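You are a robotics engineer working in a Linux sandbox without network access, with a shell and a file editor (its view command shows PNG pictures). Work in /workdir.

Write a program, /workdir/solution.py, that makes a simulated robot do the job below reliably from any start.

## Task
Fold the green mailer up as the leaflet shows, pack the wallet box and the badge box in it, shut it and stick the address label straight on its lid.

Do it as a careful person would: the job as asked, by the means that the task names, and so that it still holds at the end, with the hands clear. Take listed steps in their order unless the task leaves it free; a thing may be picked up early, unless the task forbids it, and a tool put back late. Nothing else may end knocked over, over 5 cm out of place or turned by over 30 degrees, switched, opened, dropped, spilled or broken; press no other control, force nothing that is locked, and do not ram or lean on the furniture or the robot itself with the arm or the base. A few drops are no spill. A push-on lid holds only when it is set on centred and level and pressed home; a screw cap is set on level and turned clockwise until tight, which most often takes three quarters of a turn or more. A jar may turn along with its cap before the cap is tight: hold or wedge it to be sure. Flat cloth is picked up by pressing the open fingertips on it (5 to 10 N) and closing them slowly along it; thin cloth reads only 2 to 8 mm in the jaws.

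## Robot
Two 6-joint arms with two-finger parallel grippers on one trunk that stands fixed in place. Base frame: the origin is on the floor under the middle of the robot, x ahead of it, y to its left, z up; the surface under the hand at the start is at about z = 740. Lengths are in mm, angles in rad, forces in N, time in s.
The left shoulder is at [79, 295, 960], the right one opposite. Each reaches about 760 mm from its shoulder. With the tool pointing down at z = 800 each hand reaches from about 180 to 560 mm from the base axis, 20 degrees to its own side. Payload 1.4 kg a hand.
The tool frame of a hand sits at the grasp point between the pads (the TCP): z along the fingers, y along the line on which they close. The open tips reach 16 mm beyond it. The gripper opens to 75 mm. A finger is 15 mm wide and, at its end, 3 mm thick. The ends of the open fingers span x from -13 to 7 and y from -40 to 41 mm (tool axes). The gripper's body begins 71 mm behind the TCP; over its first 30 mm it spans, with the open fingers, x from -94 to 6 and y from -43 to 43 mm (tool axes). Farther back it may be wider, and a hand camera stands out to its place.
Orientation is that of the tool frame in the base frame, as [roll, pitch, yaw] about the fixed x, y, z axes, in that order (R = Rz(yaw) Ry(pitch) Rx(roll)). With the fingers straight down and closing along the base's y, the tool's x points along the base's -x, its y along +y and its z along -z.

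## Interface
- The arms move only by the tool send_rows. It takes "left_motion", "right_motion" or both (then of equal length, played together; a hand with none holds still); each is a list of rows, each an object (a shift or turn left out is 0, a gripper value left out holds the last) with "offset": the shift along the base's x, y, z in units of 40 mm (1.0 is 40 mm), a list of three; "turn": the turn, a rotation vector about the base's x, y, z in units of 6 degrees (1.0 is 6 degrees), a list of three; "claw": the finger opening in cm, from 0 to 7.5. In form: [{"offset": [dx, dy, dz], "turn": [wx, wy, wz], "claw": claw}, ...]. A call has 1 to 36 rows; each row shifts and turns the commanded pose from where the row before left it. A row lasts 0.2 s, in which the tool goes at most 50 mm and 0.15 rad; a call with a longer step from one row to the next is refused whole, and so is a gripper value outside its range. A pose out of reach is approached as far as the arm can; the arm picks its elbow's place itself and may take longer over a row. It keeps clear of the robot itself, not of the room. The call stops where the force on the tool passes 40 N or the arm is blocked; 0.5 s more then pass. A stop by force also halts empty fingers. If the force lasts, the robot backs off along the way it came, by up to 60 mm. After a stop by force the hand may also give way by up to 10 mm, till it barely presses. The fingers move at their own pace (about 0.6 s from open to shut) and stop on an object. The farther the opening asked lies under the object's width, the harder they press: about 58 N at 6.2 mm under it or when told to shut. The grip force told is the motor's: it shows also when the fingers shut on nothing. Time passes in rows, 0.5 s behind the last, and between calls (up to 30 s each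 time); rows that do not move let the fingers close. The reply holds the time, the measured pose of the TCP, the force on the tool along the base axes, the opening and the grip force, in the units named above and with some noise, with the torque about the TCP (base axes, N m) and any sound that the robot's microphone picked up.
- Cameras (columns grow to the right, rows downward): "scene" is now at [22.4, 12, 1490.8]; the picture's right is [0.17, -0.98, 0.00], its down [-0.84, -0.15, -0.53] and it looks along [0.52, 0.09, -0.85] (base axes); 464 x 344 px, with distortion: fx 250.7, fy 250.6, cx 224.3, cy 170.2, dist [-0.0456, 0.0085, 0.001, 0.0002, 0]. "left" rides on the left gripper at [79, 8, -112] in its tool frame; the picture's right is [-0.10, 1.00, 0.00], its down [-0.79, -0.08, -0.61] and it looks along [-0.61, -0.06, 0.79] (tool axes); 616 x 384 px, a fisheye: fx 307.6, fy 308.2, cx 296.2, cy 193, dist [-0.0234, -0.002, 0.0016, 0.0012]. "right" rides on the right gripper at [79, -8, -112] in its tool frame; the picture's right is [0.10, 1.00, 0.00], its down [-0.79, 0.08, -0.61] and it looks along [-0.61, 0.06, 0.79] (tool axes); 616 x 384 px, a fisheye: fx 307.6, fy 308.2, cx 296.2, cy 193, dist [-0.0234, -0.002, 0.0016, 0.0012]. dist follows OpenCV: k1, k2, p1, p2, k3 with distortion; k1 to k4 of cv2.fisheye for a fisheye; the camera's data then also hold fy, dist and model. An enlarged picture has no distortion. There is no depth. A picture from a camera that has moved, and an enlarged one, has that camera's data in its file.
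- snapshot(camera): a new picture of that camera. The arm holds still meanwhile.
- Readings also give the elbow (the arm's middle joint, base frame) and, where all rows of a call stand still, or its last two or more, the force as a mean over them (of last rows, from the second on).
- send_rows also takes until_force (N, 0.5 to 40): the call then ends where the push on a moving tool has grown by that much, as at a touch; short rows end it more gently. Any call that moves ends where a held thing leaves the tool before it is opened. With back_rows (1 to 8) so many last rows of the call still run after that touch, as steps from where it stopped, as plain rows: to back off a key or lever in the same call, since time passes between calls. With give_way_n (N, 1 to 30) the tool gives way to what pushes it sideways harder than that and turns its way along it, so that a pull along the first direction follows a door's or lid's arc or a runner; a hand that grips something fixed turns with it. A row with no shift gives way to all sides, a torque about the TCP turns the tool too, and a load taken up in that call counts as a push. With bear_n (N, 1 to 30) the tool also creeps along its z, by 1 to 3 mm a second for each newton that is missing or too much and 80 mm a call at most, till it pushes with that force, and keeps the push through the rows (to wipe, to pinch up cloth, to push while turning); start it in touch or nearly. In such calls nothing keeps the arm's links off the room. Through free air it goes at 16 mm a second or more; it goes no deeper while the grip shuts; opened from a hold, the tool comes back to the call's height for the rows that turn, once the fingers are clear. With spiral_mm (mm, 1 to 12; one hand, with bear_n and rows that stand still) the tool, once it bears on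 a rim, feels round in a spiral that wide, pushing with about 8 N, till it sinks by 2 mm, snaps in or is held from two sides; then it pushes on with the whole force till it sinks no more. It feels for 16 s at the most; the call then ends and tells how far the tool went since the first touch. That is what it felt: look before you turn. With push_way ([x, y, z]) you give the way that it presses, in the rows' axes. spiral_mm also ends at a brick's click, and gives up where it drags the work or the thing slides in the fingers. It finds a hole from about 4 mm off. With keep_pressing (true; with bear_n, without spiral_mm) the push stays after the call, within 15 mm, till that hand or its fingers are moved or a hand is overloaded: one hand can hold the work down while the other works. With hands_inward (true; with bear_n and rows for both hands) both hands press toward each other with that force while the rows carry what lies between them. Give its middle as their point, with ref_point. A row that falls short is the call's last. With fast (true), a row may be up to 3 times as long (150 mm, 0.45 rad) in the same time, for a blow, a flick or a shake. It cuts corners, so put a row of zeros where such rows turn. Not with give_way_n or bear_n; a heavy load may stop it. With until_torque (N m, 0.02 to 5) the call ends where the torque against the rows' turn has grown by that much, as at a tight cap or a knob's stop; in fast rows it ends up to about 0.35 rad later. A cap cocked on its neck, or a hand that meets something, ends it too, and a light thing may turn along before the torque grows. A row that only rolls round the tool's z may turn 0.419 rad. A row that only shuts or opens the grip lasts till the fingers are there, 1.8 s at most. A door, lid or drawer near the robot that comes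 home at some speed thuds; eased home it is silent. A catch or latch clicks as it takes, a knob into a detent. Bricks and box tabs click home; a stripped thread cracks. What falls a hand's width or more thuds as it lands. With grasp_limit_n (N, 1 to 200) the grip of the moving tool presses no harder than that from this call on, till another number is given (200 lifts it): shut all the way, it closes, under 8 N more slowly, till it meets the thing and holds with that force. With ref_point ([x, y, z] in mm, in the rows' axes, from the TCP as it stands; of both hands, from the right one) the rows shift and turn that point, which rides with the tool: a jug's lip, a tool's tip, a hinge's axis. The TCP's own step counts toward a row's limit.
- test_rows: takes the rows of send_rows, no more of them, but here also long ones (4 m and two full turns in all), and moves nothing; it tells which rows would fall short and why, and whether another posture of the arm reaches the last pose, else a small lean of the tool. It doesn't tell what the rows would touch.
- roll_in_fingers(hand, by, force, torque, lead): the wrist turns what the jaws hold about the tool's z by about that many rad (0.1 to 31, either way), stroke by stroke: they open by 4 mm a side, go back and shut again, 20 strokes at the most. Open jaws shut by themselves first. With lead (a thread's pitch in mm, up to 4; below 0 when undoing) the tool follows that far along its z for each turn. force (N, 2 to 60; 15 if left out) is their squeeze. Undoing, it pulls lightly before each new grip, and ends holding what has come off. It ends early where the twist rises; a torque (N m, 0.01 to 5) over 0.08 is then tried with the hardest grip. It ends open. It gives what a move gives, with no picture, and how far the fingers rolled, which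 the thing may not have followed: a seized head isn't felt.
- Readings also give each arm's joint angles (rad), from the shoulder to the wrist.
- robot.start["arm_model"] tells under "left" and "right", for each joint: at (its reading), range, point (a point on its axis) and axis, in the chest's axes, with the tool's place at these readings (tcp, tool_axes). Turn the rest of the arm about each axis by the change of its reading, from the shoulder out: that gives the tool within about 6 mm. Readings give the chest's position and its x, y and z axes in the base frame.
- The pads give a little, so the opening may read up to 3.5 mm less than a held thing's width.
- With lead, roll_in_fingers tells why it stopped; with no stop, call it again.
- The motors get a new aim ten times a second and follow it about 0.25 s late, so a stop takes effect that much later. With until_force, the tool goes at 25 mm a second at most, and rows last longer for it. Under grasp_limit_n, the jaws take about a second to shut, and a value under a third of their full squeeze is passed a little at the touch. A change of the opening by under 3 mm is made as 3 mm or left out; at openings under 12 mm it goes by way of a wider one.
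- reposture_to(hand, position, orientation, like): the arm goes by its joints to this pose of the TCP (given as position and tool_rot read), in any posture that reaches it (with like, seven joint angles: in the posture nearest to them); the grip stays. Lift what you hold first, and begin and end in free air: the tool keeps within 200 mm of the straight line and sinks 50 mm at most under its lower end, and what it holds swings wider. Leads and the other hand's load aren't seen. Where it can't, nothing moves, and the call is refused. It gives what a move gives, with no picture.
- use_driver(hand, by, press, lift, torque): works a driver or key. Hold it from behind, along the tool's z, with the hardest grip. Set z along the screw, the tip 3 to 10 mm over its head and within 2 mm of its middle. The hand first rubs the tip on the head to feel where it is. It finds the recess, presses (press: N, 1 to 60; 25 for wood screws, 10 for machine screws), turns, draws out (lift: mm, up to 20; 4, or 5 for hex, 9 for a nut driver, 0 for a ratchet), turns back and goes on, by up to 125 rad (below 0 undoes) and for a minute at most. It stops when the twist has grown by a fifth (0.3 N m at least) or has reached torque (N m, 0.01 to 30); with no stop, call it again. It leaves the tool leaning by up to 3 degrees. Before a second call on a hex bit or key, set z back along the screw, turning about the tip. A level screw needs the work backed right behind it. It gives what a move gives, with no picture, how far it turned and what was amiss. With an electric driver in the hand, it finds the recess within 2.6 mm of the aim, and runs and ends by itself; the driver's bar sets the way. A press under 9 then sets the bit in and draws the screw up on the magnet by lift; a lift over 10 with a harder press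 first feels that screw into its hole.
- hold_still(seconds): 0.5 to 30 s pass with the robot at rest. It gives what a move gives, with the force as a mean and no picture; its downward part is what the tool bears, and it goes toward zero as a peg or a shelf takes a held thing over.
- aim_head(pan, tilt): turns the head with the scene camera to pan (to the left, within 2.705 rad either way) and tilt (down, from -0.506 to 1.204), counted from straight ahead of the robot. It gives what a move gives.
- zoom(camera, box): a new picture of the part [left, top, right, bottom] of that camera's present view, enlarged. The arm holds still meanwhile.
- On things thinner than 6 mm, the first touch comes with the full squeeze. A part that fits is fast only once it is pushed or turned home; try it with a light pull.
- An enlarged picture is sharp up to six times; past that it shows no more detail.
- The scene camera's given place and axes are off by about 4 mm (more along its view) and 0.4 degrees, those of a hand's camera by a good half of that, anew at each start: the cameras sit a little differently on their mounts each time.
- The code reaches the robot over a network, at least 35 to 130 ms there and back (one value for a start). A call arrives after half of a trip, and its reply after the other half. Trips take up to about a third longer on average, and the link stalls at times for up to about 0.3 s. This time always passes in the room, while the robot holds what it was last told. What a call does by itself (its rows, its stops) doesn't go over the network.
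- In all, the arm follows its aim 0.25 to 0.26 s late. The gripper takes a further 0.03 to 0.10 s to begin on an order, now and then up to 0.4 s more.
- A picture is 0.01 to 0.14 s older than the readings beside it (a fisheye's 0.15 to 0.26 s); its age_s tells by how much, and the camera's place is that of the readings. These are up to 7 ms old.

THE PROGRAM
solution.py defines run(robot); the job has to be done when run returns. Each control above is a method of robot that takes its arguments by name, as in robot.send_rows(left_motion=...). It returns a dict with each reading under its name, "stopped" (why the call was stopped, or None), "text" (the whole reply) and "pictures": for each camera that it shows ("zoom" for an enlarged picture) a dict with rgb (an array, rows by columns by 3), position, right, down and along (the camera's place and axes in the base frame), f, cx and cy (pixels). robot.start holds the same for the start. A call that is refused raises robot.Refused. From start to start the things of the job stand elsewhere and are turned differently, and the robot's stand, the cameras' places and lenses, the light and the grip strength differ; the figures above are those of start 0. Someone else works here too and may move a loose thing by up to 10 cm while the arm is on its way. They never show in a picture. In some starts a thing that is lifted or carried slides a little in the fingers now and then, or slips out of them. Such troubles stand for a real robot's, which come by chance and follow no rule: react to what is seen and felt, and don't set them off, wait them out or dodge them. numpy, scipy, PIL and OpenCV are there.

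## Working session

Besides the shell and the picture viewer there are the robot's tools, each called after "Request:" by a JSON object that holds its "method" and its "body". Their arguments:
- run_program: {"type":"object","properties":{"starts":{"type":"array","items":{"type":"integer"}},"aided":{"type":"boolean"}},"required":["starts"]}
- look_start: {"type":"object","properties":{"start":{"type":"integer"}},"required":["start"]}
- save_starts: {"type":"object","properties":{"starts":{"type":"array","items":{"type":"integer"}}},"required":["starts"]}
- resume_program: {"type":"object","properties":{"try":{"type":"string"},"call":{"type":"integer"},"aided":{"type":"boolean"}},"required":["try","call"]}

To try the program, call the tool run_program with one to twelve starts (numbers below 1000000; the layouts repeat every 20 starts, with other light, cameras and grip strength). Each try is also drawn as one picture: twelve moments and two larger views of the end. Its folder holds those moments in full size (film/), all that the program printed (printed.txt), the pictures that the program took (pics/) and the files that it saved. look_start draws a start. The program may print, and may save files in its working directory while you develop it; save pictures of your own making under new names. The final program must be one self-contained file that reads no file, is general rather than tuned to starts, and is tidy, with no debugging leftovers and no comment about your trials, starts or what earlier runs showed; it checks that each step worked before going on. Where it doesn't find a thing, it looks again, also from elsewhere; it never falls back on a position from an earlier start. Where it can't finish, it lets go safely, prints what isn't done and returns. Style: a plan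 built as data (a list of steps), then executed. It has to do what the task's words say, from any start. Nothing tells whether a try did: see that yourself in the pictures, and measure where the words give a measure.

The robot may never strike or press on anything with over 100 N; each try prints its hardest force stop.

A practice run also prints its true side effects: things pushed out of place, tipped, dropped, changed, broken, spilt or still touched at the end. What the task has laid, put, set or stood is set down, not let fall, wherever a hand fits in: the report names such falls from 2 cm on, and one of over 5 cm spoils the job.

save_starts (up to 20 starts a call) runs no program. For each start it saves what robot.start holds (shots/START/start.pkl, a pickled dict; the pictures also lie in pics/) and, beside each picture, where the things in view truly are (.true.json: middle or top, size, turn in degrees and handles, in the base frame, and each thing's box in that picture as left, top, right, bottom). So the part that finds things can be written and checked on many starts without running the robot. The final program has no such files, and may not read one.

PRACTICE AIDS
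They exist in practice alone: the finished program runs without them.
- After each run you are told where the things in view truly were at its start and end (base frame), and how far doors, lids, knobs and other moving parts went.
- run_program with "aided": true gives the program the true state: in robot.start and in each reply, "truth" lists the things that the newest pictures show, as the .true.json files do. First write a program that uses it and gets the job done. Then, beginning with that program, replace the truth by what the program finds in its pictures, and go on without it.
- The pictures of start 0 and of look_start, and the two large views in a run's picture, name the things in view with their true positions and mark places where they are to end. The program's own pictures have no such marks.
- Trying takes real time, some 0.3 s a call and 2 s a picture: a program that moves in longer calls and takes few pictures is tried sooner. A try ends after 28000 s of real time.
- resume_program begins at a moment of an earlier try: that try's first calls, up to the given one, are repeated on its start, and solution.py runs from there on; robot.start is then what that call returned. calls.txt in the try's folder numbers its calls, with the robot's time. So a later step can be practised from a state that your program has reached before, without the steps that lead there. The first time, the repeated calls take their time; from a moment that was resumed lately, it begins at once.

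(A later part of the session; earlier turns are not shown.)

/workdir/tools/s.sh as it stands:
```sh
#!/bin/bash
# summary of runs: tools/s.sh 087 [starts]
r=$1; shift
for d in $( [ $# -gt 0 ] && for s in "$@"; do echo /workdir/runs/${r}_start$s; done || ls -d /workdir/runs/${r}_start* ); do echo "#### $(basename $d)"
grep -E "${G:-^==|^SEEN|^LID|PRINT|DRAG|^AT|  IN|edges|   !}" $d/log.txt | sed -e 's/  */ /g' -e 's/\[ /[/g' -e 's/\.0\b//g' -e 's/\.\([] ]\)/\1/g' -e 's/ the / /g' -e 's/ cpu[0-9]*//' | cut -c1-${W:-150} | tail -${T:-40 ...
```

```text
Trying to smooth the label down: a move was stopped in row 13 (left hand): the force on the tool passed its limit at 40 N (the readings are from after
DONE

start 408: the program ran to its end; ended at 2210 s after 609 calls; force stops 0; side effects: none; picture: runs/110_start408/film.png
truly, at the start (base frame, mm): green mailer middle [450.0, 162.0, 741.0], turned -56.0 degrees; wallet box middle [477.0, 414.0, 749.0], turned 73.0 degrees; green mailer inside top [453.0, 165.0, 743.0], turned -56.0 degrees; badge box middle [601.0, 297.0, 751.0], turned 120.0 degrees; address label middle [551.0, -136.0, 815.0], turned -67.0 degrees; green mailer left inner wall middle [350.0, 310.0, 741.0], turned to 0.0 degrees (shut 90.0, open 0.0); green mailer left wall top middle [368.0, 283.0, 741.0], turned to 0.0 degrees (shut 90.0, open 0.0); green mailer left outer wall middle [386.0, 256.0, 741.0], turned to 0.0 degrees (shut 90.0, open 0.0); green mailer left front ear middle [326.0, 203.0, 741.0], turned to -0.0 degrees (shut 90.0, open 0.0); green mailer left back ear middle [458.0, 292.0, 741.0], turned to 0.0 degrees (shut 90.0, open 0.0); green mailer front wall middle [383.0, 117.0, 742.0], turned to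 -0.0 degrees (shut 90.0, open 0.0); green mailer right front ear middle [441.0, 33.0, 742.0], turned to -0.0 degrees (shut 90.0, open 0.0); green mailer left lid wing middle [530.0, 330.0, 741.0], turned to 0.0 degrees (shut 90.0, open 0.0); green mailer back wall middle [517.0, 208.0, 741.0], turned to -0.0 degrees (shut 90.0, open 0.0); green mailer lid middle [583.0, 252.0, 741.0], turned to -0.0 degrees (shut 90.0, open 0.0); green mailer right outer wall middle [513.0, 69.0, 741.0], turned to -0.0 degrees (shut 90.0, open 0.0)
truly, at the end (base frame, mm): address label middle [423.0, 4.0, 800.0], turned -93.0 degrees; hanger bar middle [475.0, -645.0, 746.0], turned -180.0 degrees; green mailer left wall top middle [424.0, 95.0, 800.0], turned to 93.6 degrees (shut 90.0, open 0.0); green mailer left outer wall middle [424.0, 99.0, 771.0], turned to 89.5 degrees (shut 90.0, open 0.0); green mailer left inner wall middle [424.0, 92.0, 771.0], turned to 85.7 degrees (shut 90.0, open 0.0); green mailer left lid wing middle [425.0, 87.0, 777.0], turned to 89.0 degrees (shut 90.0, open 0.0)
truly, parts that move: green mailer left inner wall turns from 90 (shut) to 0 (open) degrees: 0 at the start, -0.4 to 108.5 on the way, 85.7 at the end; green mailer left wall top turns from 90 (shut) to 0 (open) degrees: 0 at the start, -0.4 to 97.7 on the way, 93.6 at the end; green mailer left outer wall turns from 90 (shut) to 0 (open) degrees: 0 at the start, -0.3 to 90.5 on the way, 89.5 at the end; green mailer left front ear turns from 90 (shut) to 0 (open) degrees: -0 at the start, -7.8 to 126.1 on the way, 89.4 at the end; green mailer left back ear turns from 90 (shut) to 0 (open) degrees: 0 at the start, -1.2 to 131.6 on the way, 89.5 at the end; green mailer front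 wall turns from 90 (shut) to 0 (open) degrees: -0 at the start, -0 to 140.3 on the way, 89.3 at the end; green mailer right front ear turns from 90 (shut) to 0 (open) degrees: -0 at the start, -29.5 to 144.6 on the way, 89.4 at the end; green mailer left lid wing turns from 90 (shut) to 0 (open) degrees: 0 at the start, -6.8 to 149.2 on the way, 89 at the end
Trying to lay the label on the lid: a move was cut short, with the right hand out of reach, approached as far as the arm can: row 1 (row 1: the arm wo
DONE

start 409: the program ran to its end; ended at 2461 s after 683 calls; force stops 0; side effects: none; picture: runs/110_start409/film.png
truly, at the start (base frame, mm): green mailer middle [286.0, 32.0, 742.0], turned -118.0 degrees; wallet box middle [440.0, 195.0, 751.0], turned -117.0 degrees; green mailer inside top [290.0, 31.0, 743.0], turned -118.0 degrees; badge box middle [556.0, 253.0, 748.0], turned -90.0 degrees; address label middle [446.0, -307.0, 815.0], turned -52.0 degrees; green mailer right outer wall middle [233.0, -67.0, 742.0], turned to -0.0 degrees (shut 90.0, open 0.0); green mailer left inner wall middle [371.0, 189.0, 742.0], turned to -0.0 degrees (shut 90.0, open 0.0); green mailer left wall top middle [356.0, 161.0, 742.0], turned to -0.0 degrees (shut 90.0, open 0.0); green mailer right wall top middle [217.0, -96.0, 742.0], turned to -0.0 degrees (shut 90.0, open 0.0); green mailer right back ear middle [308.0, -95.0, 741.0], turned to 0.0 degrees (shut 90.0, open 0.0); green mailer left outer wall middle [340.0, 132.0, 742.0], turned to 0.0 degrees (shut 90.0, open 0.0); green mailer left front ear middle [265.0, 160.0, 742.0], turned to -0.0 degrees (shut 90.0, open 0.0); green mailer right inner wall middle [202.0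, -124.0, 742.0], turned to -0.0 degrees (shut 90.0, open 0.0); green mailer right front ear middle [168.0, -20.0, 742.0], turned to -0.0 degrees (shut 90.0, open 0.0); green mailer back wall middle [358.0, -6.0, 741.0], turned to 0.0 degrees (shut 90.0, open 0.0); green mailer front wall middle [215.0, 71.0, 742.0], turned to -0.0 degrees (shut 90.0, open 0.0)
truly, at the end (base frame, mm): address label middle [463.0, -54.0, 801.0], turned -89.0 degrees; label feeder middle [478.0, -282.0, 777.0], turned -52.0 degrees; hanger bar middle [375.0, -746.0, 746.0], turned 180.0 degrees; green mailer right wall top middle [442.0, -88.0, 800.0], turned to 94.1 degrees (shut 90.0, open 0.0)
truly, parts that move: green mailer right outer wall turns from 90 (shut) to 0 (open) degrees: -0 at the start, -1.4 to 90.4 on the way, 89.6 at the end; green mailer left inner wall turns from 90 (shut) to 0 (open) degrees: -0 at the start, -0.2 to 110.6 on the way, 86.2 at the end; green mailer left wall top turns from 90 (shut) to 0 (open) degrees: -0 at the start, -0.6 to 94.6 on the way, 93.1 at the end; green mailer right wall top turns from 90 (shut) to 0 (open) degrees: -0 at the start, -0.7 to 98.6 on the way, 94.1 at the end; green mailer right back ear turns from 90 (shut) to 0 (open) degrees: 0 at the start, -3.4 to 143.5 on the way, 89.5 at the end; green mailer left outer wall turns from 90 (shut) to 0 (open) degrees: 0 at the start, -9 to 93.9 on the way, 89.5 at the end; green mailer left front ear turns from 90 (shut) to 0 (open) degrees: -0 at the start, -17.5 to 129.9 on the way, 89.4 at the end; green mailer right inner wall turns from 90 (shut) to 0 (open) degrees: -0 at the start, -0.4 to 109.2 on the way, 85.2 at the end
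DONE

start 412: the program ran to its end; ended at 1913 s after 557 calls; force stops 0; side effects: order label on the floor; picture: runs/110_start412/film.png
truly, at the start (base frame, mm): green mailer middle [448.0, 3.0, 741.0], turned -117.0 degrees; wallet box middle [444.0, 290.0, 749.0], turned -51.0 degrees; green mailer inside top [451.0, 1.0, 743.0], turned -117.0 degrees; badge box middle [615.0, 301.0, 748.0], turned -106.0 degrees; address label middle [628.0, -310.0, 815.0], turned -73.0 degrees; green mailer right front ear middle [331.0, -53.0, 741.0], turned to -0.0 degrees (shut 90.0, open 0.0); green mailer right inner wall middle [368.0, -156.0, 741.0], turned to -0.0 degrees (shut 90.0, open 0.0); green mailer right wall top middle [383.0, -128.0, 741.0], turned to -0.0 degrees (shut 90.0, open 0.0); green mailer right outer wall middle [397.0, -98.0, 741.0], turned to -0.0 degrees (shut 90.0, open 0.0); green mailer front wall middle [376.0, 39.0, 741.0], turned to 0.0 degrees (shut 90.0, open 0.0); green mailer right back ear middle [473.0, -124.0, 741.0], turned to 0.0 degrees (shut 90.0, open 0.0); green mailer back wall middle [521.0, -33.0, 741.0], turned to -0.0 degrees (shut 90.0, open 0.0); green mailer left front ear middle [422.0, 130.0, 741.0], turned to -0.0 degrees (shut 90.0, open 0.0); green mailer right lid wing middle [550.0, -153.0, 741.0], turned to 0.0 degrees (shut 90.0, open 0.0); green mailer left outer wall middle [498.0, 104.0, 741.0], turned to -0.0 degrees (shut 90.0, open 0.0); green mailer lid middle [591.0, -69.0, 741.0], turned to -0.0 degrees (shut 90.0, open 0.0)
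truly, at the end (base frame, mm): 
truly, parts that move: green mailer right front ear turns from 90 (shut) to 0 (open) degrees: -0 at the start, -29.8 to 144.4 on the way, 89.4 at the end; green mailer right inner wall turns from 90 (shut) to 0 (open) degrees: -0 at the start, -0.1 to 110.8 on the way, 85.3 at the end; green mailer right wall top turns from 90 (shut) to 0 (open) degrees: -0 at the start, -0.3 to 95.1 on the way, 94 at the end; green mailer right outer wall turns from 90 (shut) to 0 (open) degrees: -0 at the start, -1.4 to 90.4 on the way, 89.6 at the end; green mailer front wall turns from 90 (shut) to 0 (open) degrees: 0 at the start, 0 to 140.2 on the way, 89.2 at the end; green mailer right back ear turns from 90 (shut) to 0 (open) degrees: 0 at the start, -3.8 to 150.5 on the way, 89.5 at the end; green mailer back wall turns from 90 (shut) to 0 (open) degrees: -0 at the start, -0 to 92.7 on the way, 91.2 at the end; green mailer left front ear turns from 90 (shut) to 0 (open) degrees: -0 at the start, -7.6 to 128.9 on the way, 89.4 at the end
Trying to lay the label on the lid: the label isn't between the fingers.
Trying to lay the label on the lid: the label isn't where it was.
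STOPPED the label isn't to be seen

start 415: the program ran to its end; ended at 2763 s after 741 calls; force stops 2, the hardest at 40 N; side effects: none; picture: runs/110_start415/film.png
truly, at the start (base frame, mm): green mailer middle [342.0, -30.0, 741.0], turned -109.0 degrees; wallet box middle [243.0, 251.0, 749.0], turned -151.0 degrees; green mailer inside top [346.0, -32.0, 743.0], turned -109.0 degrees; badge box middle [469.0, 300.0, 748.0], turned 67.0 degrees; address label middle [389.0, -404.0, 815.0], turned -69.0 degrees; green mailer right outer wall middle [306.0, -137.0, 741.0], turned to -0.0 degrees (shut 90.0, open 0.0); green mailer right wall top middle [296.0, -168.0, 741.0], turned to -0.0 degrees (shut 90.0, open 0.0); green mailer right back ear middle [385.0, -153.0, 741.0], turned to 0.0 degrees (shut 90.0, open 0.0); green mailer right front ear middle [234.0, -102.0, 741.0], turned to -0.0 degrees (shut 90.0, open 0.0); green mailer right inner wall middle [286.0, -199.0, 741.0], turned to -0.0 degrees (shut 90.0, open 0.0); green mailer back wall middle [419.0, -56.0, 741.0], turned to -0.0 degrees (shut 90.0, open 0.0); green mailer front wall middle [266.0, -5.0, 741.0], turned to 0.0 degrees (shut 90.0, open 0.0); green mailer left front ear middle [299.0, 92.0, 741.0], turned to -0.0 degrees (shut 90.0, open 0.0); green mailer left inner wall middle [399.0, 138.0, 741.0], turned to -0.0 degrees (shut 90.0, open 0.0); green mailer left wall top middle [389.0, 108.0, 741.0], turned to -0.0 degrees (shut 90.0, open 0.0); green mailer left outer wall middle [378.0, 77.0, 741.0], turned to -0.0 degrees (shut 90.0, open 0.0)
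truly, at the end (base frame, mm): address label middle [393.0, -74.0, 801.0], turned -102.0 degrees; label feeder middle [427.0, -390.0, 777.0], turned -69.0 degrees; green mailer right wall top middle [369.0, -107.0, 800.0], turned to 93.9 degrees (shut 90.0, open 0.0); green mailer right outer wall middle [368.0, -110.0, 771.0], turned to 89.5 degrees (shut 90.0, open 0.0); green mailer right front ear middle [341.0, -99.0, 770.0], turned to 89.4 degrees (shut 90.0, open 0.0); green mailer right inner wall middle [370.0, -103.0, 771.0], turned to 85.4 degrees (shut 90.0, open 0.0); green mailer right lid wing middle [373.0, -99.0, 777.0], turned to 89.8 degrees (shut 90.0, open 0.0); hanger bar middle [375.0, -795.0, 746.0], turned -180.0 degrees
truly, parts that move: green mailer right outer wall turns from 90 (shut) to 0 (open) degrees: -0 at the start, -2.9 to 90.4 on the way, 89.5 at the end; green mailer right wall top turns from 90 (shut) to 0 (open) degrees: -0 at the start, -4.2 to 98.6 on the way, 93.9 at the end; green mailer right back ear turns from 90 (shut) to 0 (open) degrees: 0 at the start, -5.2 to 152.8 on the way, 89.5 at the end; green mailer right front ear turns from 90 (shut) to 0 (open) degrees: -0 at the start, -30 to 145.6 on the way, 89.4 at the end; green mailer right inner wall turns from 90 (shut) to 0 (open) degrees: -0 at the start, -1.9 to 108.3 on the way, 85.4 at the end; green mailer back wall turns from 90 (shut) to 0 (open) degrees: -0 at the start, -0 to 92.7 on the way, 91.1 at the end; green mailer front wall turns from 90 (shut) to 0 (open) degrees: 0 at the start, 0 to 140.3 on the way, 89.3 at the end; green mailer left front ear turns from 90 (shut) to 0 (open) degrees: -0 at the start, -8.6 to 128.8 on the way, 89.4 at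 the end
Trying to slide the badge box aside: the badge box isn't where it was.
Trying to stand the front wall up: a move was stopped in row 8 (left hand): the force on the tool passed its limit at 40 N (the readings are from afte
Trying to smooth the label down: a move was stopped in row 17 (right hand): the force on the tool passed its limit at 40 N (the readings are from afte
DONE

start 417: the program ran to its end; ended at 1907 s after 562 calls; force stops 0; side effects: none; picture: runs/110_start417/film.png
truly, at the start (base frame, mm): green mailer middle [338.0, -30.0, 742.0], turned -52.0 degrees; wallet box middle [487.0, 214.0, 751.0], turned -63.0 degrees; green mailer inside top [341.0, -28.0, 743.0], turned -52.0 degrees; badge box middle [380.0, 363.0, 748.0], turned 32.0 degrees; address label middle [489.0, -280.0, 815.0], turned -124.0 degrees; green mailer front wall middle [274.0, -79.0, 741.0], turned to 0.0 degrees (shut 90.0, open 0.0); green mailer right front ear middle [337.0, -160.0, 742.0], turned to -0.0 degrees (shut 90.0, open 0.0); green mailer right outer wall middle [407.0, -120.0, 742.0], turned to -0.0 degrees (shut 90.0, open 0.0); green mailer left back ear middle [338.0, 100.0, 742.0], turned to 0.0 degrees (shut 90.0, open 0.0); green mailer right wall top middle [427.0, -146.0, 742.0], turned to -0.0 degrees (shut 90.0, open 0.0); green mailer left wall top middle [249.0, 85.0, 742.0], turned to -0.0 degrees (shut 90.0, open 0.0); green mailer left inner wall middle [229.0, 111.0, 742.0], turned to -0.0 degrees (shut 90.0, open 0.0); green mailer left outer wall middle [269.0, 59.0, 741.0], turned to 0.0 degrees (shut 90.0, open 0.0); green mailer back wall middle [402.0, 19.0, 742.0], turned to 0.0 degrees (shut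 90.0, open 0.0); green mailer left front ear middle [212.0, 2.0, 741.0], turned to 0.0 degrees (shut 90.0, open 0.0); green mailer right back ear middle [464.0, -63.0, 742.0], turned to -0.0 degrees (shut 90.0, open 0.0)
truly, at the end (base frame, mm): address label middle [369.0, 19.0, 800.0], turned -70.0 degrees; label feeder middle [523.0, -302.0, 777.0], turned -124.0 degrees; green mailer left wall top middle [344.0, 107.0, 800.0], turned to 93.5 degrees (shut 90.0, open 0.0); green mailer left outer wall middle [343.0, 110.0, 771.0], turned to 89.5 degrees (shut 90.0, open 0.0); green mailer left inner wall middle [345.0, 104.0, 771.0], turned to 85.8 degrees (shut 90.0, open 0.0); green mailer left lid wing middle [347.0, 100.0, 777.0], turned to 89.0 degrees (shut 90.0, open 0.0); hanger bar middle [425.0, -745.0, 746.0], turned -180.0 degrees
truly, parts that move: green mailer front wall turns from 90 (shut) to 0 (open) degrees: 0 at the start, 0 to 140.8 on the way, 89.3 at the end; green mailer right front ear turns from 90 (shut) to 0 (open) degrees: -0 at the start, -19.8 to 144.8 on the way, 89.4 at the end; green mailer right outer wall turns from 90 (shut) to 0 (open) degrees: -0 at the start, -0.1 to 90.4 on the way, 89.6 at the end; green mailer left back ear turns from 90 (shut) to 0 (open) degrees: 0 at the start, -4.9 to 133.1 on the way, 89.5 at the end; green mailer right wall top turns from 90 (shut) to 0 (open) degrees: -0 at the start, -0.7 to 94.8 on the way, 94.1 at the end; green mailer left wall top turns from 90 (shut) to 0 (open) degrees: -0 at the start, -0.5 to 95.3 on the way, 93.5 at the end; green mailer left inner wall turns from 90 (shut) to 0 (open) degrees: -0 at the start, -0 to 98.6 on the way, 85.8 at the end; green mailer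 left outer wall turns from 90 (shut) to 0 (open) degrees: 0 at the start, -0.6 to 90.4 on the way, 89.5 at the end
DONE

start 419: the program ran to its end; ended at 2292 s after 626 calls; force stops 0; side effects: none; picture: runs/110_start419/film.png
truly, at the start (base frame, mm): green mailer middle [259.0, 60.0, 741.0], turned -118.0 degrees; wallet box middle [283.0, 255.0, 751.0], turned -180.0 degrees; green mailer inside top [263.0, 59.0, 743.0], turned -118.0 degrees; badge box middle [442.0, 365.0, 748.0], turned 154.0 degrees; address label middle [399.0, -271.0, 815.0], turned -119.0 degrees; green mailer left inner wall middle [342.0, 218.0, 741.0], turned to 0.0 degrees (shut 90.0, open 0.0); green mailer left wall top middle [327.0, 189.0, 741.0], turned to -0.0 degrees (shut 90.0, open 0.0); green mailer left outer wall middle [312.0, 160.0, 741.0], turned to -0.0 degrees (shut 90.0, open 0.0); green mailer left back ear middle [377.0, 114.0, 742.0], turned to 0.0 degrees (shut 90.0, open 0.0); green mailer right back ear middle [282.0, -67.0, 741.0], turned to 0.0 degrees (shut 90.0, open 0.0); green mailer left front ear middle [237.0, 188.0, 742.0], turned to -0.0 degrees (shut 90.0, open 0.0); green mailer right outer wall middle [207.0, -40.0, 741.0], turned to 0.0 degrees (shut 90.0, open 0.0); green mailer right wall top middle [191.0, -69.0, 741.0], turned to 0.0 degrees (shut 90.0, open 0.0); green mailer right lid wing middle [358.0, -97.0, 741.0], turned to 0.0 degrees (shut 90.0, open 0.0); green mailer right inner wall middle [177.0, -97.0, 741.0], turned to 0.0 degrees (shut 90.0, open 0.0); green mailer back wall middle [331.0, 23.0, 741.0], turned to -0.0 degrees (shut 90.0, open 0.0)
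truly, at the end (base frame, mm): address label middle [364.0, -53.0, 800.0], turned -82.0 degrees; label feeder middle [435.0, -289.0, 777.0], turned -121.0 degrees; green mailer right wall top middle [371.0, -123.0, 800.0], turned to 92.1 degrees (shut 90.0, open 0.0); green mailer right outer wall middle [371.0, -126.0, 771.0], turned to 89.5 degrees (shut 90.0, open 0.0); green mailer right inner wall middle [370.0, -119.0, 772.0], turned to 87.2 degrees (shut 90.0, open 0.0); green mailer right lid wing middle [371.0, -114.0, 777.0], turned to 91.8 degrees (shut 90.0, open 0.0); hanger bar middle [375.0, -796.0, 746.0], turned 180.0 degrees
truly, parts that move: green mailer left inner wall turns from 90 (shut) to 0 (open) degrees: 0 at the start, 0 to 99 on the way, 85.9 at the end; green mailer left wall top turns from 90 (shut) to 0 (open) degrees: -0 at the start, -0.6 to 98.2 on the way, 93.4 at the end; green mailer left outer wall turns from 90 (shut) to 0 (open) degrees: -0 at the start, -0.9 to 93.7 on the way, 89.5 at the end; green mailer left back ear turns from 90 (shut) to 0 (open) degrees: 0 at the start, -1.6 to 124.8 on the way, 89.5 at the end; green mailer right back ear turns from 90 (shut) to 0 (open) degrees: 0 at the start, -1.6 to 143.9 on the way, 89.5 at the end; green mailer left front ear turns from 90 (shut) to 0 (open) degrees: -0 at the start, -16.9 to 128.7 on the way, 89.4 at the end; green mailer right outer wall turns from 90 (shut) to 0 (open) degrees: 0 at the start, -2.5 to 90.4 on the way, 89.5 at the end; green mailer right wall top turns from 90 (shut) to 0 (open) degrees: 0 at the start, -0.4 to 98.8 on the way, 92.1 at the end
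Trying to crease the right inner wall: the fingertip doesn't find the edge of the card.
DONE
```

```bash
cd /workdir
cat dev/g_label.py; for s in 403 407 408 409 415 417 419; do G='  IN address|PRINT' T=8 tools/s.sh 110 $s; done
```

```text
# ---------------------------------------------------------------- the label

class Pinch:
    """The jaws on the label's free end, in its frame, with the fingers turned from its length by a slant."""

    def __init__(self, slant, face):
        self.slant, self.along = slant, turn(UP, slant) @ (0, 1, 0)
        self.point = np.array([14 * np.sin(np.radians(slant)), -28.5, 0])
        self.grip = hand(self.point, self.along, face * np.cross(self.along, UP))

    def tool(self, pitch, height=0.0, back=0.0, width=0.0):
        """The pose with the fingers pitched down and the lower fingertip at a height over the pinch."""
        tipped = about(self.point, np.cross(UP, self.along), pitch)
        return pose(height * UP - back * self.along + width / 2 * tipped[:3, 2]) @ tipped @ self.grip

    def picking(self, pitch):
        under = 14 * np.tan(np.radians(pitch)) + 6
        width = max((under + 10) / np.cos(np.radians(pitch)), 26)
        steps = [(-under, 40, width), (-under, 0, width), (-2, 0, width), (0, 0, 0), (15, -4, 0), (35, -9, 0), (70, -19, 0)]
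        return np.array([self.tool(pitch, *step) for step in steps]), [step[2] for step in steps]

    def laying(self, pitch):
        hover = 82 * np.sin(np.radians(pitch)) + 10
        return np.array([self.tool(pitch, *step) for step in ((hover + 25, 0), (hover, 0), (5, 0), (9, 0), (9, 24), (35, 28))])


def best_pitch(hands, frame, paths, widths, touched=()):
    """The merit and the ease of the best of some paths of the right hand, which get steeper, and its index."""
    scores = hands.rate("right", frame @ np.array(paths), widths, touched=touched)
    merits = np.minimum(scores, 0.8) - 0.06 * np.arange(len(paths))
    return merits.max(), scores[merits.argmax()], merits.argmax()


def plan_label(hands):
    """The best pinch for both taking the label and laying it, with the ease and the hand's pitch for each."""
    options, picks, lays = [], (20, 30, 40, 50), (20, 28, 36)
    for pinch in [hands.pinch] if hands.pinch else [Pinch(slant, face) for slant in range(-75, 76, 15) for face in (1, -1)]:
        paths, widths = zip(*map(pinch.picking, picks))
        picking = best_pitch(hands, hands.label, paths, np.max(widths, 0), ("feeder", "label"))
        if picking[1] > -0.3:
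            laying = best_pitch(hands, hands.mailer.place @ ON_LID, list(map(pinch.laying, lays)), 0, ("lid", "flap", "front wall"))
            options.append((min(picking[0], laying[0]) + 0.3 * (picking[0] + laying[0]) - abs(pinch.slant) / 400,
                            min(picking[1], laying[1]), pinch, picks[picking[2]], lays[laying[2]]))
    return max(options, key=lambda option: option[0], default=(0, -1, None, 0, 0))[1:]


def take_label(hands, pinch, pitch):
    """Pinch the label's free end and peel it off the feeder."""
    rig, (path, widths) = hands.rig, pinch.picking(pitch)
    hands.travel("right", hands.label @ path[0], widths[0])
    place = close_look(hands, rig.scene, block("label", hands.label, LABEL), "white")
    if place is None or np.linalg.norm(gap(place, hands.label)) > 8:
        raise Trouble("the label isn't where it was")
    behind, under, touch, shut, *peel = hands.label @ path
    rig.settle("right", 2, 2)
    rig.move({"right": [under, touch, Mark(shut, 0, rows=8, gradual=True), Mark(shut, rows=3)]}, step=6, grasp_limit_n=25)
    hands.pinch = pinch
    hands.things.pop("label", None)
    rig.move({"right": peel}, step=5)


def aim_label(hands, hover):
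    """With the label held over the lid: see how it lies in the fingers, and give the motion that puts it right."""
    rig, fix = hands.rig, np.eye(4)
    corners = carry(inv(hands.pinch.grip), block("label", pose(), LABEL).corners()[:4])
    meant = carry(hover, corners)
    for _ in range(3):
        rig.move({"right": [fix @ hover]}, step=8)
        rig.settle("right")
        tool = hands.arms["right"].tool()
        close = without_arms(hands, rig.zoom(rig.scene, carry(tool, corners), 12))
        seen, share = match(close, Tints(close).votes("white"), corners, tool)
        if share < 0.2:
            hands.pinch = None
            raise Trouble("the label isn't between the fingers")
        found = carry(seen, corners)
        shift, skew = (meant - found).mean(0) * (1, 1, 0), np.degrees(np.cross(unit(found[1] - found[0]), unit(meant[1] - meant[0]))[2])
        fix = pose(shift) @ about(found.mean(0), UP, skew) @ fix
        if np.linalg.norm(shift) < 2 and abs(skew) < 1:
            break
    return fix


def lay_label(hands):
    """Lay the label on the lid, and let it go once the other hand holds it down."""
    rig = hands.rig
    score, pinch, pick, lay = plan_label(hands)
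    hands.need(score, "take the label to the lid")
    path = hands.mailer.place @ ON_LID @ pinch.laying(lay)
    hold, room = hands.find_hold("left", [(12, 17)], [], filling(hands.arms["right"], path[2:]) + (0, 0, 0, 6), 30)
    hands.need(room, "hold the label down")
    if hands.pinch is None:
        take_label(hands, pinch, pick)
    hands.travel("right", path[0])
    _, _, down, opened, away, off = aim_label(hands, path[1]) @ path
    hands.travel("left", raised(hold.tool, 55), hold.claw)
    rig.move({"right": [down], "left": [raised(hold.tool, 25)]}, step=4)
    hands.pinch = None
    try:
        hands.bear("left", hold.tool, 8)
    finally:
        rig.move({"right": [Mark(down, 8, rows=3), opened, away, off]}, step=4, slips=1)
    hands.draw_back("right")
    hands.let_go("left")


def smooth_label(hands):
    """Dab the label down all over, from its middle outward, while the other hand keeps the mailer still."""
    spots = sorted(((x, y) for x in range(-24, 25, 12) for y in np.linspace(-37, 37, 7)), key=np.linalg.norm)
    places = carry(hands.label, np.c_[spots, np.zeros(len(spots))])
    hold, room = hands.find_hold("left", [(-55, 0)], [], np.c_[places + 10 * UP, np.full(len(spots), 8)], 50)
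    rots = ROTATIONS[ROTATIONS[:, 2, 2] < -0.75]
    scores = hands.rate("right", np.stack([hand_on(rots, place) for place in places[-4:]], 1), 0,
                        other=filling(hands.arms["left"], hold.tool, 50))
    best = (np.minimum(scores, 0.8) - rots[:, 2, 2]).argmax()
    hands.need(min(room, scores[best]), "smooth the label")
    tools = [hand_on(rots[best], place) for place in places]
    hands.press("left", hold, 10)
    hands.travel("right", raised(tools[0], 20))
    hands.rig.move({"right": [mark for tool in tools for mark in (
        raised(tool, 9), raised(tool, 7), Mark(tool, force=-7 * UP, rows=2), Mark(tool, force=-7 * UP), Mark(raised(tool, 9), rows=2))]}, step=20)
#### 110_start403
PRINT Trying to pack wallet box: wallet box isn't where it was.
 IN address label [14.3 -0.7 61 ] 4 3 [799, 804]
PRINT Trying to smooth label down: a move was stopped in row 20 (right hand): force on tool passed its limit at 40 N (the readings are from after stop
 IN address label [13.3 -0.5 61 ] 4 3 [799, 804]
 IN address label [14.3 -0.7 60 ] 4 3 [798, 802]
PRINT DONE
#### 110_start407
 IN address label [10 -1 60] 4 3 [798, 803]
PRINT Trying to smooth label down: a move was stopped in row 13 (left hand): force on tool passed its limit at 40 N (the readings are from after stop)
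 IN address label [10.1 -1.5 60 ] 4 3 [798, 802]
 IN address label [10.1 -2.5 60 ] 3 3 [798, 802]
PRINT DONE
#### 110_start408
PRINT Trying to lay label on lid: a move was cut short, with right hand out of reach, approached as far as arm can: row 1 (row 1: arm would meet other
 IN address label [10.8 4.6 60 ] 0 3 [798, 802]
 IN address label [10.8 3.6 60 ] 0 3 [798, 802]
PRINT DONE
#### 110_start409
 IN address label [42.4 11.8 61 ] 14 2 [800, 803]
 IN address label [42.2 12.8 61 ] 14 3 [798, 804]
PRINT DONE
#### 110_start415
PRINT Trying to slide badge box aside: badge box isn't where it was.
PRINT Trying to stand front wall up: a move was stopped in row 8 (left hand): force on tool passed its limit at 40 N (the readings are from after stop
 IN address label [42.1 14 61 ] 3 3 [798, 804]
PRINT Trying to smooth label down: a move was stopped in row 17 (right hand): force on tool passed its limit at 40 N (the readings are from after stop
 IN address label [42.7 14.5 61 ] 4 3 [798, 803]
 IN address label [41.7 14.1 61 ] 4 3 [798, 803]
PRINT DONE
#### 110_start417
 IN address label [11.9 2 61 ] 6 3 [799, 802]
 IN address label [11.9 2 60 ] 5 3 [798, 802]
PRINT DONE
#### 110_start419
PRINT Trying to crease right inner wall: fingertip doesn't find edge of card.
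 IN address label [10.5 2.6 61 ] 0 2 [800, 802]
 IN address label [10.5 2.6 60 ] 0 3 [798, 802]
PRINT DONE
```

```bash
cd /workdir; cat tools/cl.sh; for s in 409 415; do echo "### $s"; awk '/== [0-9]+ lay the label/{f=1} f' runs/110_start$s/log.txt | cut -c1-170 | head -50; done
```

```text
#!/bin/bash
# first attempt at a step: tools/cl.sh 100_start210 'close the left' [nth]
awk -v k="$2" -v n="${3:-1}" '/^==/{if(on)exit; if(index($0,k)&&++c==n)on=1} on' /workdir/runs/$1/log.txt | sed -e 's/  */ /g' -e 's/\[ /[/g' -e 's/\.0\b//g' -e 's/\.\([] ]\)/\1/g' -e 's/ the / /g' | cut -c1-${W:-170}
### 409
== 596 lay the label on the lid t2181 cpu442
  DRAG to [410.  10.] -90
  need slide the mailer 1.29
  need slide the mailer 1.43
598 bear l -60,-29,57 m0,4,4 f0,0,-6 w0 LBE=89 LFE=89 LOW=89
600 bear r 63,-30,59 m-3,5,4 f-1,1,-9 w0 RFE=89 RIW=85 ROW=89 RWT=94
601 pull l -25,47,56 m-8,-15,5 f0,1,-5 w0 M=[429,-3,741]-97
601 pull r 91,9,60 m-7,-1,3 f1,1,-6 w0 
602 follo l -25,47,56 m-8,-15,5 f0,1,-5 w0 
602 follo r 91,9,60 m-7,-1,3 f1,1,-7 w0 
603 follo l -23,47,56 m-10,-14,5 f0,0,-4 w0 
603 follo r 91,9,60 m-6,-1,3 f0,2,-6 w0 
604 follo l -23,45,57 m-10,-12,4 f-1,-1,-3 w0 
604 follo r 91,9,60 m-6,-1,3 f0,2,-6 w0 
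605 follo l -25,46,57 m-9,-14,4 f-1,-1,-3 w0 
605 follo r 91,10,60 m-7,-1,3 f-1,2,-5 w0 
SEEN  [421.   2.] -97 [429.0, -3.0, 741.0] -97.0 fit 24
  need take the label to the lid 1.23
  need hold the label down 1.18
613 settl r 359,34,78 m0,-1,-2 f-1,0,0 w26 BW=91 FW=89 RBE=89 TF=88
614 settl r 359,33,75 m0,0,1 f0,0,0 w26 
615 take_ r 320,40,83 m4,1,-8 f1,-1,-1 w0 
616 take_ r 302,44,144 m4,2,1 f0,0,0 w0 
618 aim_l r 20,-29,119 m-1,0,0 f-1,1,-1 w0 LWT=93 M=[428,32,741]-103 RLW=88
620 aim_l r 15,-24,118 m-3,-1,1 f-1,1,-1 w0 
621 settl r 11,-24,121 m0,-2,-1 f0,0,0 w0 
622 settl r 12,-26,118 m0,0,1 f0,0,0 w0 
623 settl r 13,-26,117 m-1,1,2 f0,0,0 w0 
626 lay_l r 13,-22,73 m-1,-4,-7 f-2,1,-2 w0 
626 lay_l l 11,16,90 m1,1,0 f1,0,-1 w30 
627 bear l 18,20,65 m-6,-3,0 f1,1,-8 w30 LLW=89 RLW=89
628 lay_l r 29,-49,96 m0,0,0 f1,0,1 w9 RLW=88
SEEN  [420.  36.] -102 [428.0, 32.0, 741.0] -103.0 fit 24
  IN address label [42.4 11.8 61. ] 14.0 2 [800.0, 803.0]
== 634 smooth the label down t0 cpu450
  DRAG to [455. -10.] -105
  need slide the mailer 1.29
  need slide the mailer 1.5
636 bear l -58,-26,56 m-2,1,5 f0,0,-6 w0 LBE=89 LFE=89 LIW=86 LOW=89 LWT=93 RLW=89
638 bear r 61,-29,60 m-1,4,2 f-1,0,-9 w0 RFE=89 RIW=85 ROW=89 RWT=94
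639 pull l -17,31,56 m-7,-9,5 f1,1,-5 w0 M=[472,-20,741]-106
639 pull r 102,24,61 m-5,-8,2 f1,1,-6 w0 
640 follo l -17,31,56 m-7,-9,5 f1,1,-5 w0 
640 follo r 102,24,60 m-5,-8,2 f1,1,-6 w0 
641 follo l -17,32,57 m-7,-10,4 f0,0,-4 w0 
641 follo r 101,24,61 m-5,-8,2 f0,0,-6 w0 
642 follo l -17,33,57 m-7,-11,4 f0,-1,-4 w0 
642 follo r 102,24,61 m-6,-8,2 f0,-1,-6 w0 
643 follo l -17,31,56 m-6,-9,5 f-1,-1,-4 w0 
643 follo r 100,22,61 m-4,-6,1 f0,-2,-6 w0 
### 415
== 643 lay the label on the lid t2413 cpu301
  need take the label to the lid 1.02
  need hold the label down 1.18
646 take_ r 433,-60,82 m3,0,-7 f0,0,-1 w1 LFE=89 RBE=89 ROW=89
647 take_ r 422,-48,144 m-1,1,1 f-1,0,0 w0 
649 aim_l r 18,-30,116 m1,1,3 f0,0,0 w0 BW=91 FW=89 L=91 M=[412,44,741]-95 TF=88
650 settl r 19,-29,118 m0,0,1 f1,-1,1 w0 
651 settl r 18,-29,120 m1,1,0 f1,-1,1 w0 
653 aim_l r 13,-25,118 m0,1,1 f0,-1,0 w0 
654 settl r 13,-23,119 m0,-1,0 f0,-1,0 w0 
656 aim_l r 16,-23,120 m-3,-3,-1 f0,0,0 w0 
657 settl r 11,-28,120 m2,2,0 f0,0,0 w0 
658 settl r 13,-29,116 m0,3,3 f0,0,0 w0 
659 settl r 13,-26,118 m-1,0,1 f0,0,0 w0 
662 lay_l r 11,-24,70 m1,-2,-4 f-1,0,-1 w0 M=[413,45,741]-94
662 lay_l l 11,16,91 m1,1,-1 f1,0,-1 w30 
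663 bear l 11,17,72 m1,0,-6 f3,0,-10 w30 LLW=89
664 lay_l r 27,-48,96 m0,-2,0 f0,0,0 w9 
SEEN  [405.  45.] -94 [413.0, 45.0, 741.0] -94.0 fit 21
  IN address label [42.1 14.  61. ] 3.0 3 [798.0, 804.0]
== 669 smooth the label down t0 cpu305
  DRAG to [410.  10.] -90
  need slide the mailer 1.29
  need slide the mailer 1.28
671 bear l -58,-27,61 m-2,2,0 f1,0,-8 w0 LBE=89 LFE=89 LIW=86 LOW=89 LWT=92
673 bear r 64,-30,58 m-4,5,6 f-1,1,-8 w0 RFE=89 RIW=85 ROW=89 RWT=94
674 pull l -17,-20,61 m-6,-2,0 f2,0,-6 w0 M=[419,5,741]-93
674 pull r 107,-18,58 m-10,5,6 f2,0,-3 w0 
675 follo l -17,-20,61 m-6,-2,0 f2,0,-6 w0 
675 follo r 107,-18,58 m-11,5,6 f2,0,-3 w0 
676 follo l -18,-20,61 m-6,-2,0 f1,0,-6 w0 
676 follo r 106,-17,59 m-10,4,5 f1,1,-3 w0 
677 follo l -18,-20,61 m-6,-2,0 f1,0,-6 w0 
677 follo r 106,-18,58 m-10,4,5 f0,1,-2 w0 
678 follo l -18,-20,61 m-6,-2,0 f1,-1,-6 w0 
678 follo r 106,-18,58 m-10,4,5 f-1,1,-1 w0 
SEEN  [411.   5.] -92 [419.0, 5.0, 741.0] -93.0 fit 23
  need smooth the label 0.81
685 bear l -58,-1,64 m3,1,0 f2,1,-11 w50 BW=91 FW=89 LBE=89 TF=88
   ! 694 ['stopped in row 17 (right hand): the force on the tool passed its limit at 40 N (the readings are from after the stop); the commanded pose is now the measured o
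694 smoot r 13,41,65 m0,0,0 f0,0,0 w0 M=[419,4,741]-93 RBE=89 RWT=93
PRINT Trying to smooth the label down: a move was stopped in row 17 (right hand): the force on the tool passed its limit at 40 N (the readings are from after the stop); t
695 clear l -80,-3,101 m4,4,7 f0,0,2 w72 M=[424,5,741]-96 RIW=85
697 clear r 35,25,94 m-3,4,8 f1,0,2 w22 FW=89 M=[423,2,741]-96 RFE=89 ROW=89 TF=88
SEEN  [416.   2.] -95 [423.0, 2.0, 741.0] -96.0 fit 22
LID  [416.   2.] -95 [423.0, 2.0, 741.0] -96.0 fit 14,14
  IN address label [42.7 14.5 61. ] 4.0 3 [798.0, 803.0]
== 706 smooth the label down t2615 cpu316
  DRAG to [380. -30.] -105
  need slide the mailer 1.29
```

```bash
cd /workdir; cat dev/d_look.py dev/c_things.py
```

```text
# ---------------------------------------------------------------- looking

def without_arms(hands, view):
    """A view with the arms marked as hiding what lies behind them, and with the trunk before the table left out."""
    if hands.near is not None:
        for x, y in product((0, 60, 120), range(-600, 600, 60)):
            tile = block("tile", flat(hands.near - 32 - x, y, 0), (60, 60, 0)).corners()
            if carry(inv(view.pose), tile)[:, 2].min() > 10:
                hide(view, tile)
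    for arm in hands.arms.values():
        points = balls(arm, arm.tool(), arm.width)
        hide(view, np.vstack([points, points[-7:-2] + 45 * UP]), np.r_[RADII, RADII[-7:-2]] * 1.15 + 4)
    return view


def lookout(hands, side, target, heading, steep, distance, width=0.0):
    """A pose in which a hand's camera looks at a target along about a heading and downward by so many degrees."""
    arm, tools = hands.arms[side], []
    toward = unit((arm.shoulder - target) * (1, 1, 0))
    for shift, extra in sorted(product(range(0, 161, 40), (0, 10, 25, -12, -24)), key=lambda by: by[0] + 5 * abs(by[1])):
        rot = turn(UP, heading) @ turn((0, 1, 0), steep + extra + 24 - 90) @ pointing()
        sight = turn(UP, heading) @ turn((0, 1, 0), steep + extra) @ (distance, 0, 0)
        tool = holding(rot, arm.mount[:3, 3], target + shift * toward - sight)
        tools.append(raised(tool, max(0, TABLE + 60 - carry(tool, TIP)[2])))
    scores = ease(arm, np.array(tools), width, [], other=hands.filled(OTHER[side]))
    for solid in hands.solids():
        scores = np.minimum(scores, (solid.distance(balls(arm, np.array(tools), width)) - RADII).min(1) / 40)
    return tools[(scores > 0.7).argmax()] if scores.max() > 0.7 else None


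def bearing(arm, point):
    return np.degrees(np.arctan2(*(point - arm.shoulder)[1::-1]))


def views(hands):
    """Pictures of the table: from the head, turned this way and that, and then from each hand."""
    for pan in (0, 0.3, -0.3):
        hands.rig.aim_head(pan)
        yield without_arms(hands, hands.rig.look("scene"))
    for side, arm in hands.arms.items():
        target = np.array([430, 230 * arm.sign, TABLE])
        tool = lookout(hands, side, target, bearing(arm, target), 70, 380)
        if tool is not None:
            hands.travel(side, tool)
            yield without_arms(hands, hands.rig.look(side))
            hands.draw_back(side)


def search(hands, name, finder):
    """What a finder makes of the first picture in which it finds something."""
    for view in views(hands):
        found = finder(view)
        if found is not None:
            hands.draw_back()
            hands.rig.aim_head(0)
            return found
    raise Trouble(f"the {name} isn't to be seen")


def on_table(hands, right=-650):
    """Marks the cells of the table, up to some y on the right, that are within reach."""
    return (np.abs(XS - hands.near - 260) < 280) * ((YS < hands.left + 20) & (YS > right))[:, None]


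def close_look(hands, view, solid, tint, margin=12):
    """The pose of a thing of some tint from an enlarged picture, or None if it isn't about where the solid is."""
    close = without_arms(hands, hands.rig.zoom(view, solid.corners(), margin))
    corners = carry(inv(solid.frame), solid.corners())
    place, share = match(close, Tints(close).votes(tint), corners, solid.frame)
    return place if share > 0.4 else None


def find_label(hands):
    def finder(view):
        place, score = spot_label(view, on_table(hands))
        return close_look(hands, view, block("label", place, LABEL), "white") if score > 0.3 else None

    hands.label = search(hands, "label", finder)
    hands.things["feeder"] = block("feeder", hands.label @ pose((0, 40, -FEEDER[2])), np.add(FEEDER, (14, 14, 0)))
    hands.things["label"] = block("label", hands.label, np.add(LABEL, (10, 10, 4)), low=-6)


def find_box(hands, name):
    def finder(view):
        if "feeder" in hands.things:
            hide(view, block("feeder", hands.things["feeder"].frame, np.add(FEEDER, 16)).corners())
        place, score = spot_box(view, name, on_table(hands, -450))
        return close_look(hands, view, block(name, place, GOODS[name]), COLOURS[name]) if score > 0.3 else None

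    hands.things[name] = block(name, search(hands, name, finder), GOODS[name])


def find_boxes(hands):
    for name in GOODS:
        find_box(hands, name)


def come_over(hands, name, tool, claw):
    """Bring the left hand over a box and see that this still lies where it did."""
    hands.travel("left", tool, claw)
    view, box = without_arms(hands, hands.rig.look("left")), hands.things[name]
    place, share = match(view, Tints(view).votes(COLOURS[name]), carry(inv(box.frame), box.corners()), box.frame)
    if share < 0.15 or np.linalg.norm(carry(place @ inv(box.frame), box.corners()) - box.corners(), axis=1).max() > 14:
        raise Trouble(f"the {name} isn't where it was")
    return place @ inv(box.frame)


def find_blank(hands):
    """Find the flat blank, the edges of the table and the leaflet."""
    def finder(view):
        place = spot_blank(view)
        if place is not None:
            hands.near, hands.left = table_edges(view)
            leaflet = spot_leaflet(view, place)[0]
            hands.things["leaflet"] = block("leaflet", leaflet, (430, 120, 290))
        return place

    hands.near = None
    hands.mailer = Mailer(search(hands, "green mailer", finder))


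def fixed_creases(hands, shape):
    """The creases that needn't be looked at: the latched ones, and those that a lowered lid hides."""
    return hands.latched | ({"flap", "left wing", "right wing"} if shape.angles["lid"] > 35 else set())


def look(hands, before=None, unsure=()):
    """See where the mailer lies and how it is folded: as expected, as before, or otherwise at the creases named."""
    expected = hands.mailer
    shapes = [expected]
    if before is not None and before.angles != expected.angles:
        shapes.append(before.folded({name: expected.angles[name] for name in hands.latched}))
    corners = np.vstack([solid.corners() for shape in shapes + [expected.folded({name: angle}) for name in unsure for angle in (0, 45, 90)]
                         for solid in shape.solids()])

    def finder(view, margin=35, shifts=tuple(product((-60, 0, 60), (-60, 0, 60), (-0.3, 0, 0.3)))):
        close = hands.rig.zoom(view, corners, margin)
        if expected.angles["lid"] < 35:
            hide(close, hands.things["leaflet"].corners())
        misfit, mailer = min((Fit(close, shape, unsure, fixed_creases(hands, shape)).best(shifts) for shape in shapes),
                             key=lambda fit: fit[0])
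        return mailer if misfit < (0.06 if mailer.angles["lid"] > 35 and len(shifts) > 1 else 0.03) else None

    hands.mailer = finder(hands.rig.scene, 8, [(0, 0, 0)]) or search(hands, "green mailer", finder)


def look_at_lid(hands):
    """From above a lid that is ajar looks shut, so look at it from the side."""
    m, fits = hands.mailer, []
    shapes = [m.folded({"lid": lid, "flap": flap}) for lid, flap in ((48, min(m.angles["flap"], 75)), (80, 95))]
    corners = np.vstack([solid.corners() for lid in (30, 90) for solid in m.folded({"lid": lid}).solids()])
    for swing, side in product((10, 30, 50), SIDES):
        heading = yaw_of(m.place) + 90 + (90 - swing) * WAY[side]
        tool = lookout(hands, side, m.at("base", 0, 0, WALL + 25), heading, 18, 250)
        if tool is not None:
            hands.travel(side, tool)
            close = hands.rig.zoom(hands.rig.look(side), corners)
            fits += [Fit(close, shape, ("lid",), set(PANELS) - {"lid"}).best([(0, 0, 0)]) for shape in shapes]
            hands.draw_back(side)
            misfit, seen = min(fits, key=lambda fit: fit[0])
            if misfit < 0.02 + 0.005 * len(fits):
                lid = min(seen.angles["lid"], 90)
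                hands.mailer = m.folded({"lid": lid, "flap": shapes[int(lid > 61)].angles["flap"]})
                return
    raise Trouble("the lid can't be made out")


def look_for_box(hands, name):
    """See whether a box lies in the mailer, or else where it does lie."""
    m, size = hands.mailer, GOODS[name]
    if m.angles["left outer wall"] > 80:
        mouth = block("mouth", m.place, (146, 98, WALL), WALL).corners()
        close = hands.rig.zoom(hands.rig.scene, mouth, 25)
        hide(close, mouth)
        if (getattr(Tints(close), COLOURS[name]) * close.hidden).sum() / close.hidden.sum() > 0.3 * size[0] * size[1] / (146 * 98):
            hands.floor += size[2]
            del hands.things[name]
            return
    find_box(hands, name)


def look_for_label(hands):
    """See whether the label lies on the lid, or else where it does lie."""
    if hands.pinch is None:
        place = close_look(hands, hands.rig.scene, block("label", hands.mailer.place @ ON_LID, LABEL), "white", 25)
        if place is None:
            find_label(hands)
        else:
            hands.label = place


# Each sighting: how far the camera is swung round the blank, how steeply it looks down, and from how far.
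TOUR = ((0, 62, 270), (-70, 55, 230), (-35, 85, 240), (35, 45, 230), (80, 70, 230), (30, 88, 210), (0, 45, 200))


def calibrate(hands):
    """Look at the flat blank from many sides, to learn where the hands and the cameras truly are."""
    rig = hands.rig
    scene = rig.look("scene")
    close = rig.zoom(scene, carry(hands.mailer.place, rim(OUTLINE)[0]))
    from_head = sight_blank(close, hands.mailer.place, 2)
    if from_head is None:
        raise Trouble("the outline of the blank can't be made out")
    calibration = Calibration(rig, level(close.pose @ inv(from_head[0])))
    for side, arm in rig.arms.items():
        middle, count = carry(calibration.blank, (0, 40, 0)), 0
        for swing, steep, distance in TOUR:
            tool = lookout(hands, side, middle, bearing(arm, middle) + swing * arm.sign, steep, distance)
            if tool is not None:
                hands.travel(side, tool)
                count += calibration.add(side, rig.look(side))
        hands.draw_back(side)
        if count < 3:
            raise Trouble(f"the {side} hand's camera doesn't see enough of the blank")
    hands.mailer = Mailer(calibration.blank)
    rig.head_error = inv(scene.told) @ calibration.blank @ from_head[0] @ inv(close.pose) @ scene.pose
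    rig.look("scene")


# ---------------------------------------------------------------- seeing the other things

GOODS = {"wallet box": (85, 52, 18), "badge box": (80, 45, 17)}
COLOURS = {"wallet box": "dark", "badge box": "yellow"}
LABEL, FEEDER = (60, 85, 0), (120, 118, 75)
ON_LID = pose((12, 0, WALL))
CELL = 4.0
XS, YS = np.arange(-100, 1100, CELL), np.arange(-850, 950, CELL)


def laid_out(view, image, z=TABLE):
    """An image of a view's size laid out on a level plane; rows follow YS and columns XS."""
    x, y = np.meshgrid(XS, YS)
    return np.nan_to_num(sample(image.astype(np.float32), view.project(np.stack([x, y, 0 * x + z], -1))))


def hide(view, points, radii=None):
    """Note that balls, or else the hull of the points, cover part of a view."""
    at = view.project(points).clip(-5000, 5000).astype(np.int32)
    if radii is None:
        cv2.fillConvexPoly(view.hidden, cv2.convexHull(at), 1)
        return
    depths = carry(inv(view.pose), points)[:, 2]
    for place, depth, radius in zip(at.tolist(), depths, radii):
        if depth > radius:
            cv2.circle(view.hidden, place, int(view.focal[0] * radius / depth + 1), 1, -1)


def spot(layers, yaws, z=TABLE):
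    """Slide and turn outlines over laid-out votes. Gives the best pose and its score, which is 1 at most."""
    half = int(max(np.linalg.norm(outline, axis=1).max() for _, outline in layers) / CELL) + 5
    best = (-1.0, None)
    for yaw in yaws:
        total = 0
        for votes, outline in layers:
            shape = np.zeros((2 * half + 1,) * 2, np.uint8)
            cv2.fillPoly(shape, [np.round(outline @ flat(0, 0, yaw)[:2, :2].T / CELL + half).astype(np.int32)], 1)
            stamp = shape - 0.7 * (cv2.dilate(shape, np.ones((7, 7))) - shape)
            total = total + cv2.matchTemplate(votes, stamp.astype(np.float32), cv2.TM_CCORR) / (shape + stamp * (stamp < 0) * -1).sum()
        _, score, _, (col, row) = cv2.minMaxLoc(total / len(layers))
        if score > best[0]:
            best = (score, flat(XS[col + half], YS[row + half], yaw, z))
    return best[::-1]


def match(view, votes, corners, guess):
    """Slide and turn a convex thing till it covers the most votes. Gives its pose and the mean vote on it."""
    def covered(place):
        shape = np.zeros(votes.shape, np.uint8)
        at = view.project(carry(place, corners)).clip(-2000, 2000)
        cv2.fillConvexPoly(shape, cv2.convexHull(np.round(at * 16).astype(np.int32)), 255, cv2.LINE_AA, 4)
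        return (votes * shape).sum(), shape.sum() + 1

    moves = np.array([(x, y, 0, 0, 0, yaw / 45) for x in (0, -1, 1) for y in (0, -1, 1) for yaw in (0, -1, 1)])
    for step in (8, 8, 4, 4, 2, 2, 1, 1, 0.5, 0.5, 0.25):
        guess = max((nudged(guess, move * step) for move in moves), key=lambda place: covered(place)[0])
    return guess, np.divide(*covered(guess))


def table_edges(view):
    """The x of the table's near edge and the y of its left one."""
    tints = Tints(view)
    top = laid_out(view, (tints.wood + tints.green + tints.yellow - 0.5) * tints.known)
    near = XS[top[np.abs(YS - 100) < 350][:, XS < 450].sum(0)[::-1].cumsum()[::-1].argmax()]
    return near, YS[YS > 0][top[YS > 0][:, np.abs(XS - near - 200) < 180].sum(1).cumsum().argmax()]


def spot_leaflet(view, blank):
    """The pose of the white leaflet that stands behind the flat blank, 60 mm behind its foot."""
    tints, within = Tints(view), (np.abs(XS - blank[0, 3] - 470) < 220) * (np.abs(YS - 50) < 550)[:, None]
    paper = np.minimum(4 * tints.white + tints.green, 1)
    votes = laid_out(view, (paper - 3 * (1 - paper) * tints.wood) * tints.known) * within
    return spot([(votes, block("leaflet", pose(), (420, 120, 0)).outline)], range(-102, -77, 3))


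def spot_label(view, within):
    tints, top = Tints(view), TABLE + FEEDER[2]
    white, dark = (laid_out(view, (2 * tint - 1) * tints.known, top) * within for tint in (tints.white, tints.dark))
    around = np.array([(-60, -19), (-32, -19), (-32, 44), (32, 44), (32, -19), (60, -19), (60, 99), (-60, 99)])
    return spot([(white, block("label", pose(), LABEL).outline), (dark, around)], range(-180, 180, 5), top)


def spot_box(view, name, within):
    size = GOODS[name]
    votes = laid_out(view, Tints(view).votes(COLOURS[name]), TABLE + size[2] / 2) * within
    return spot([(votes, block(name, pose(), size).outline)], range(0, 180, 6))
```

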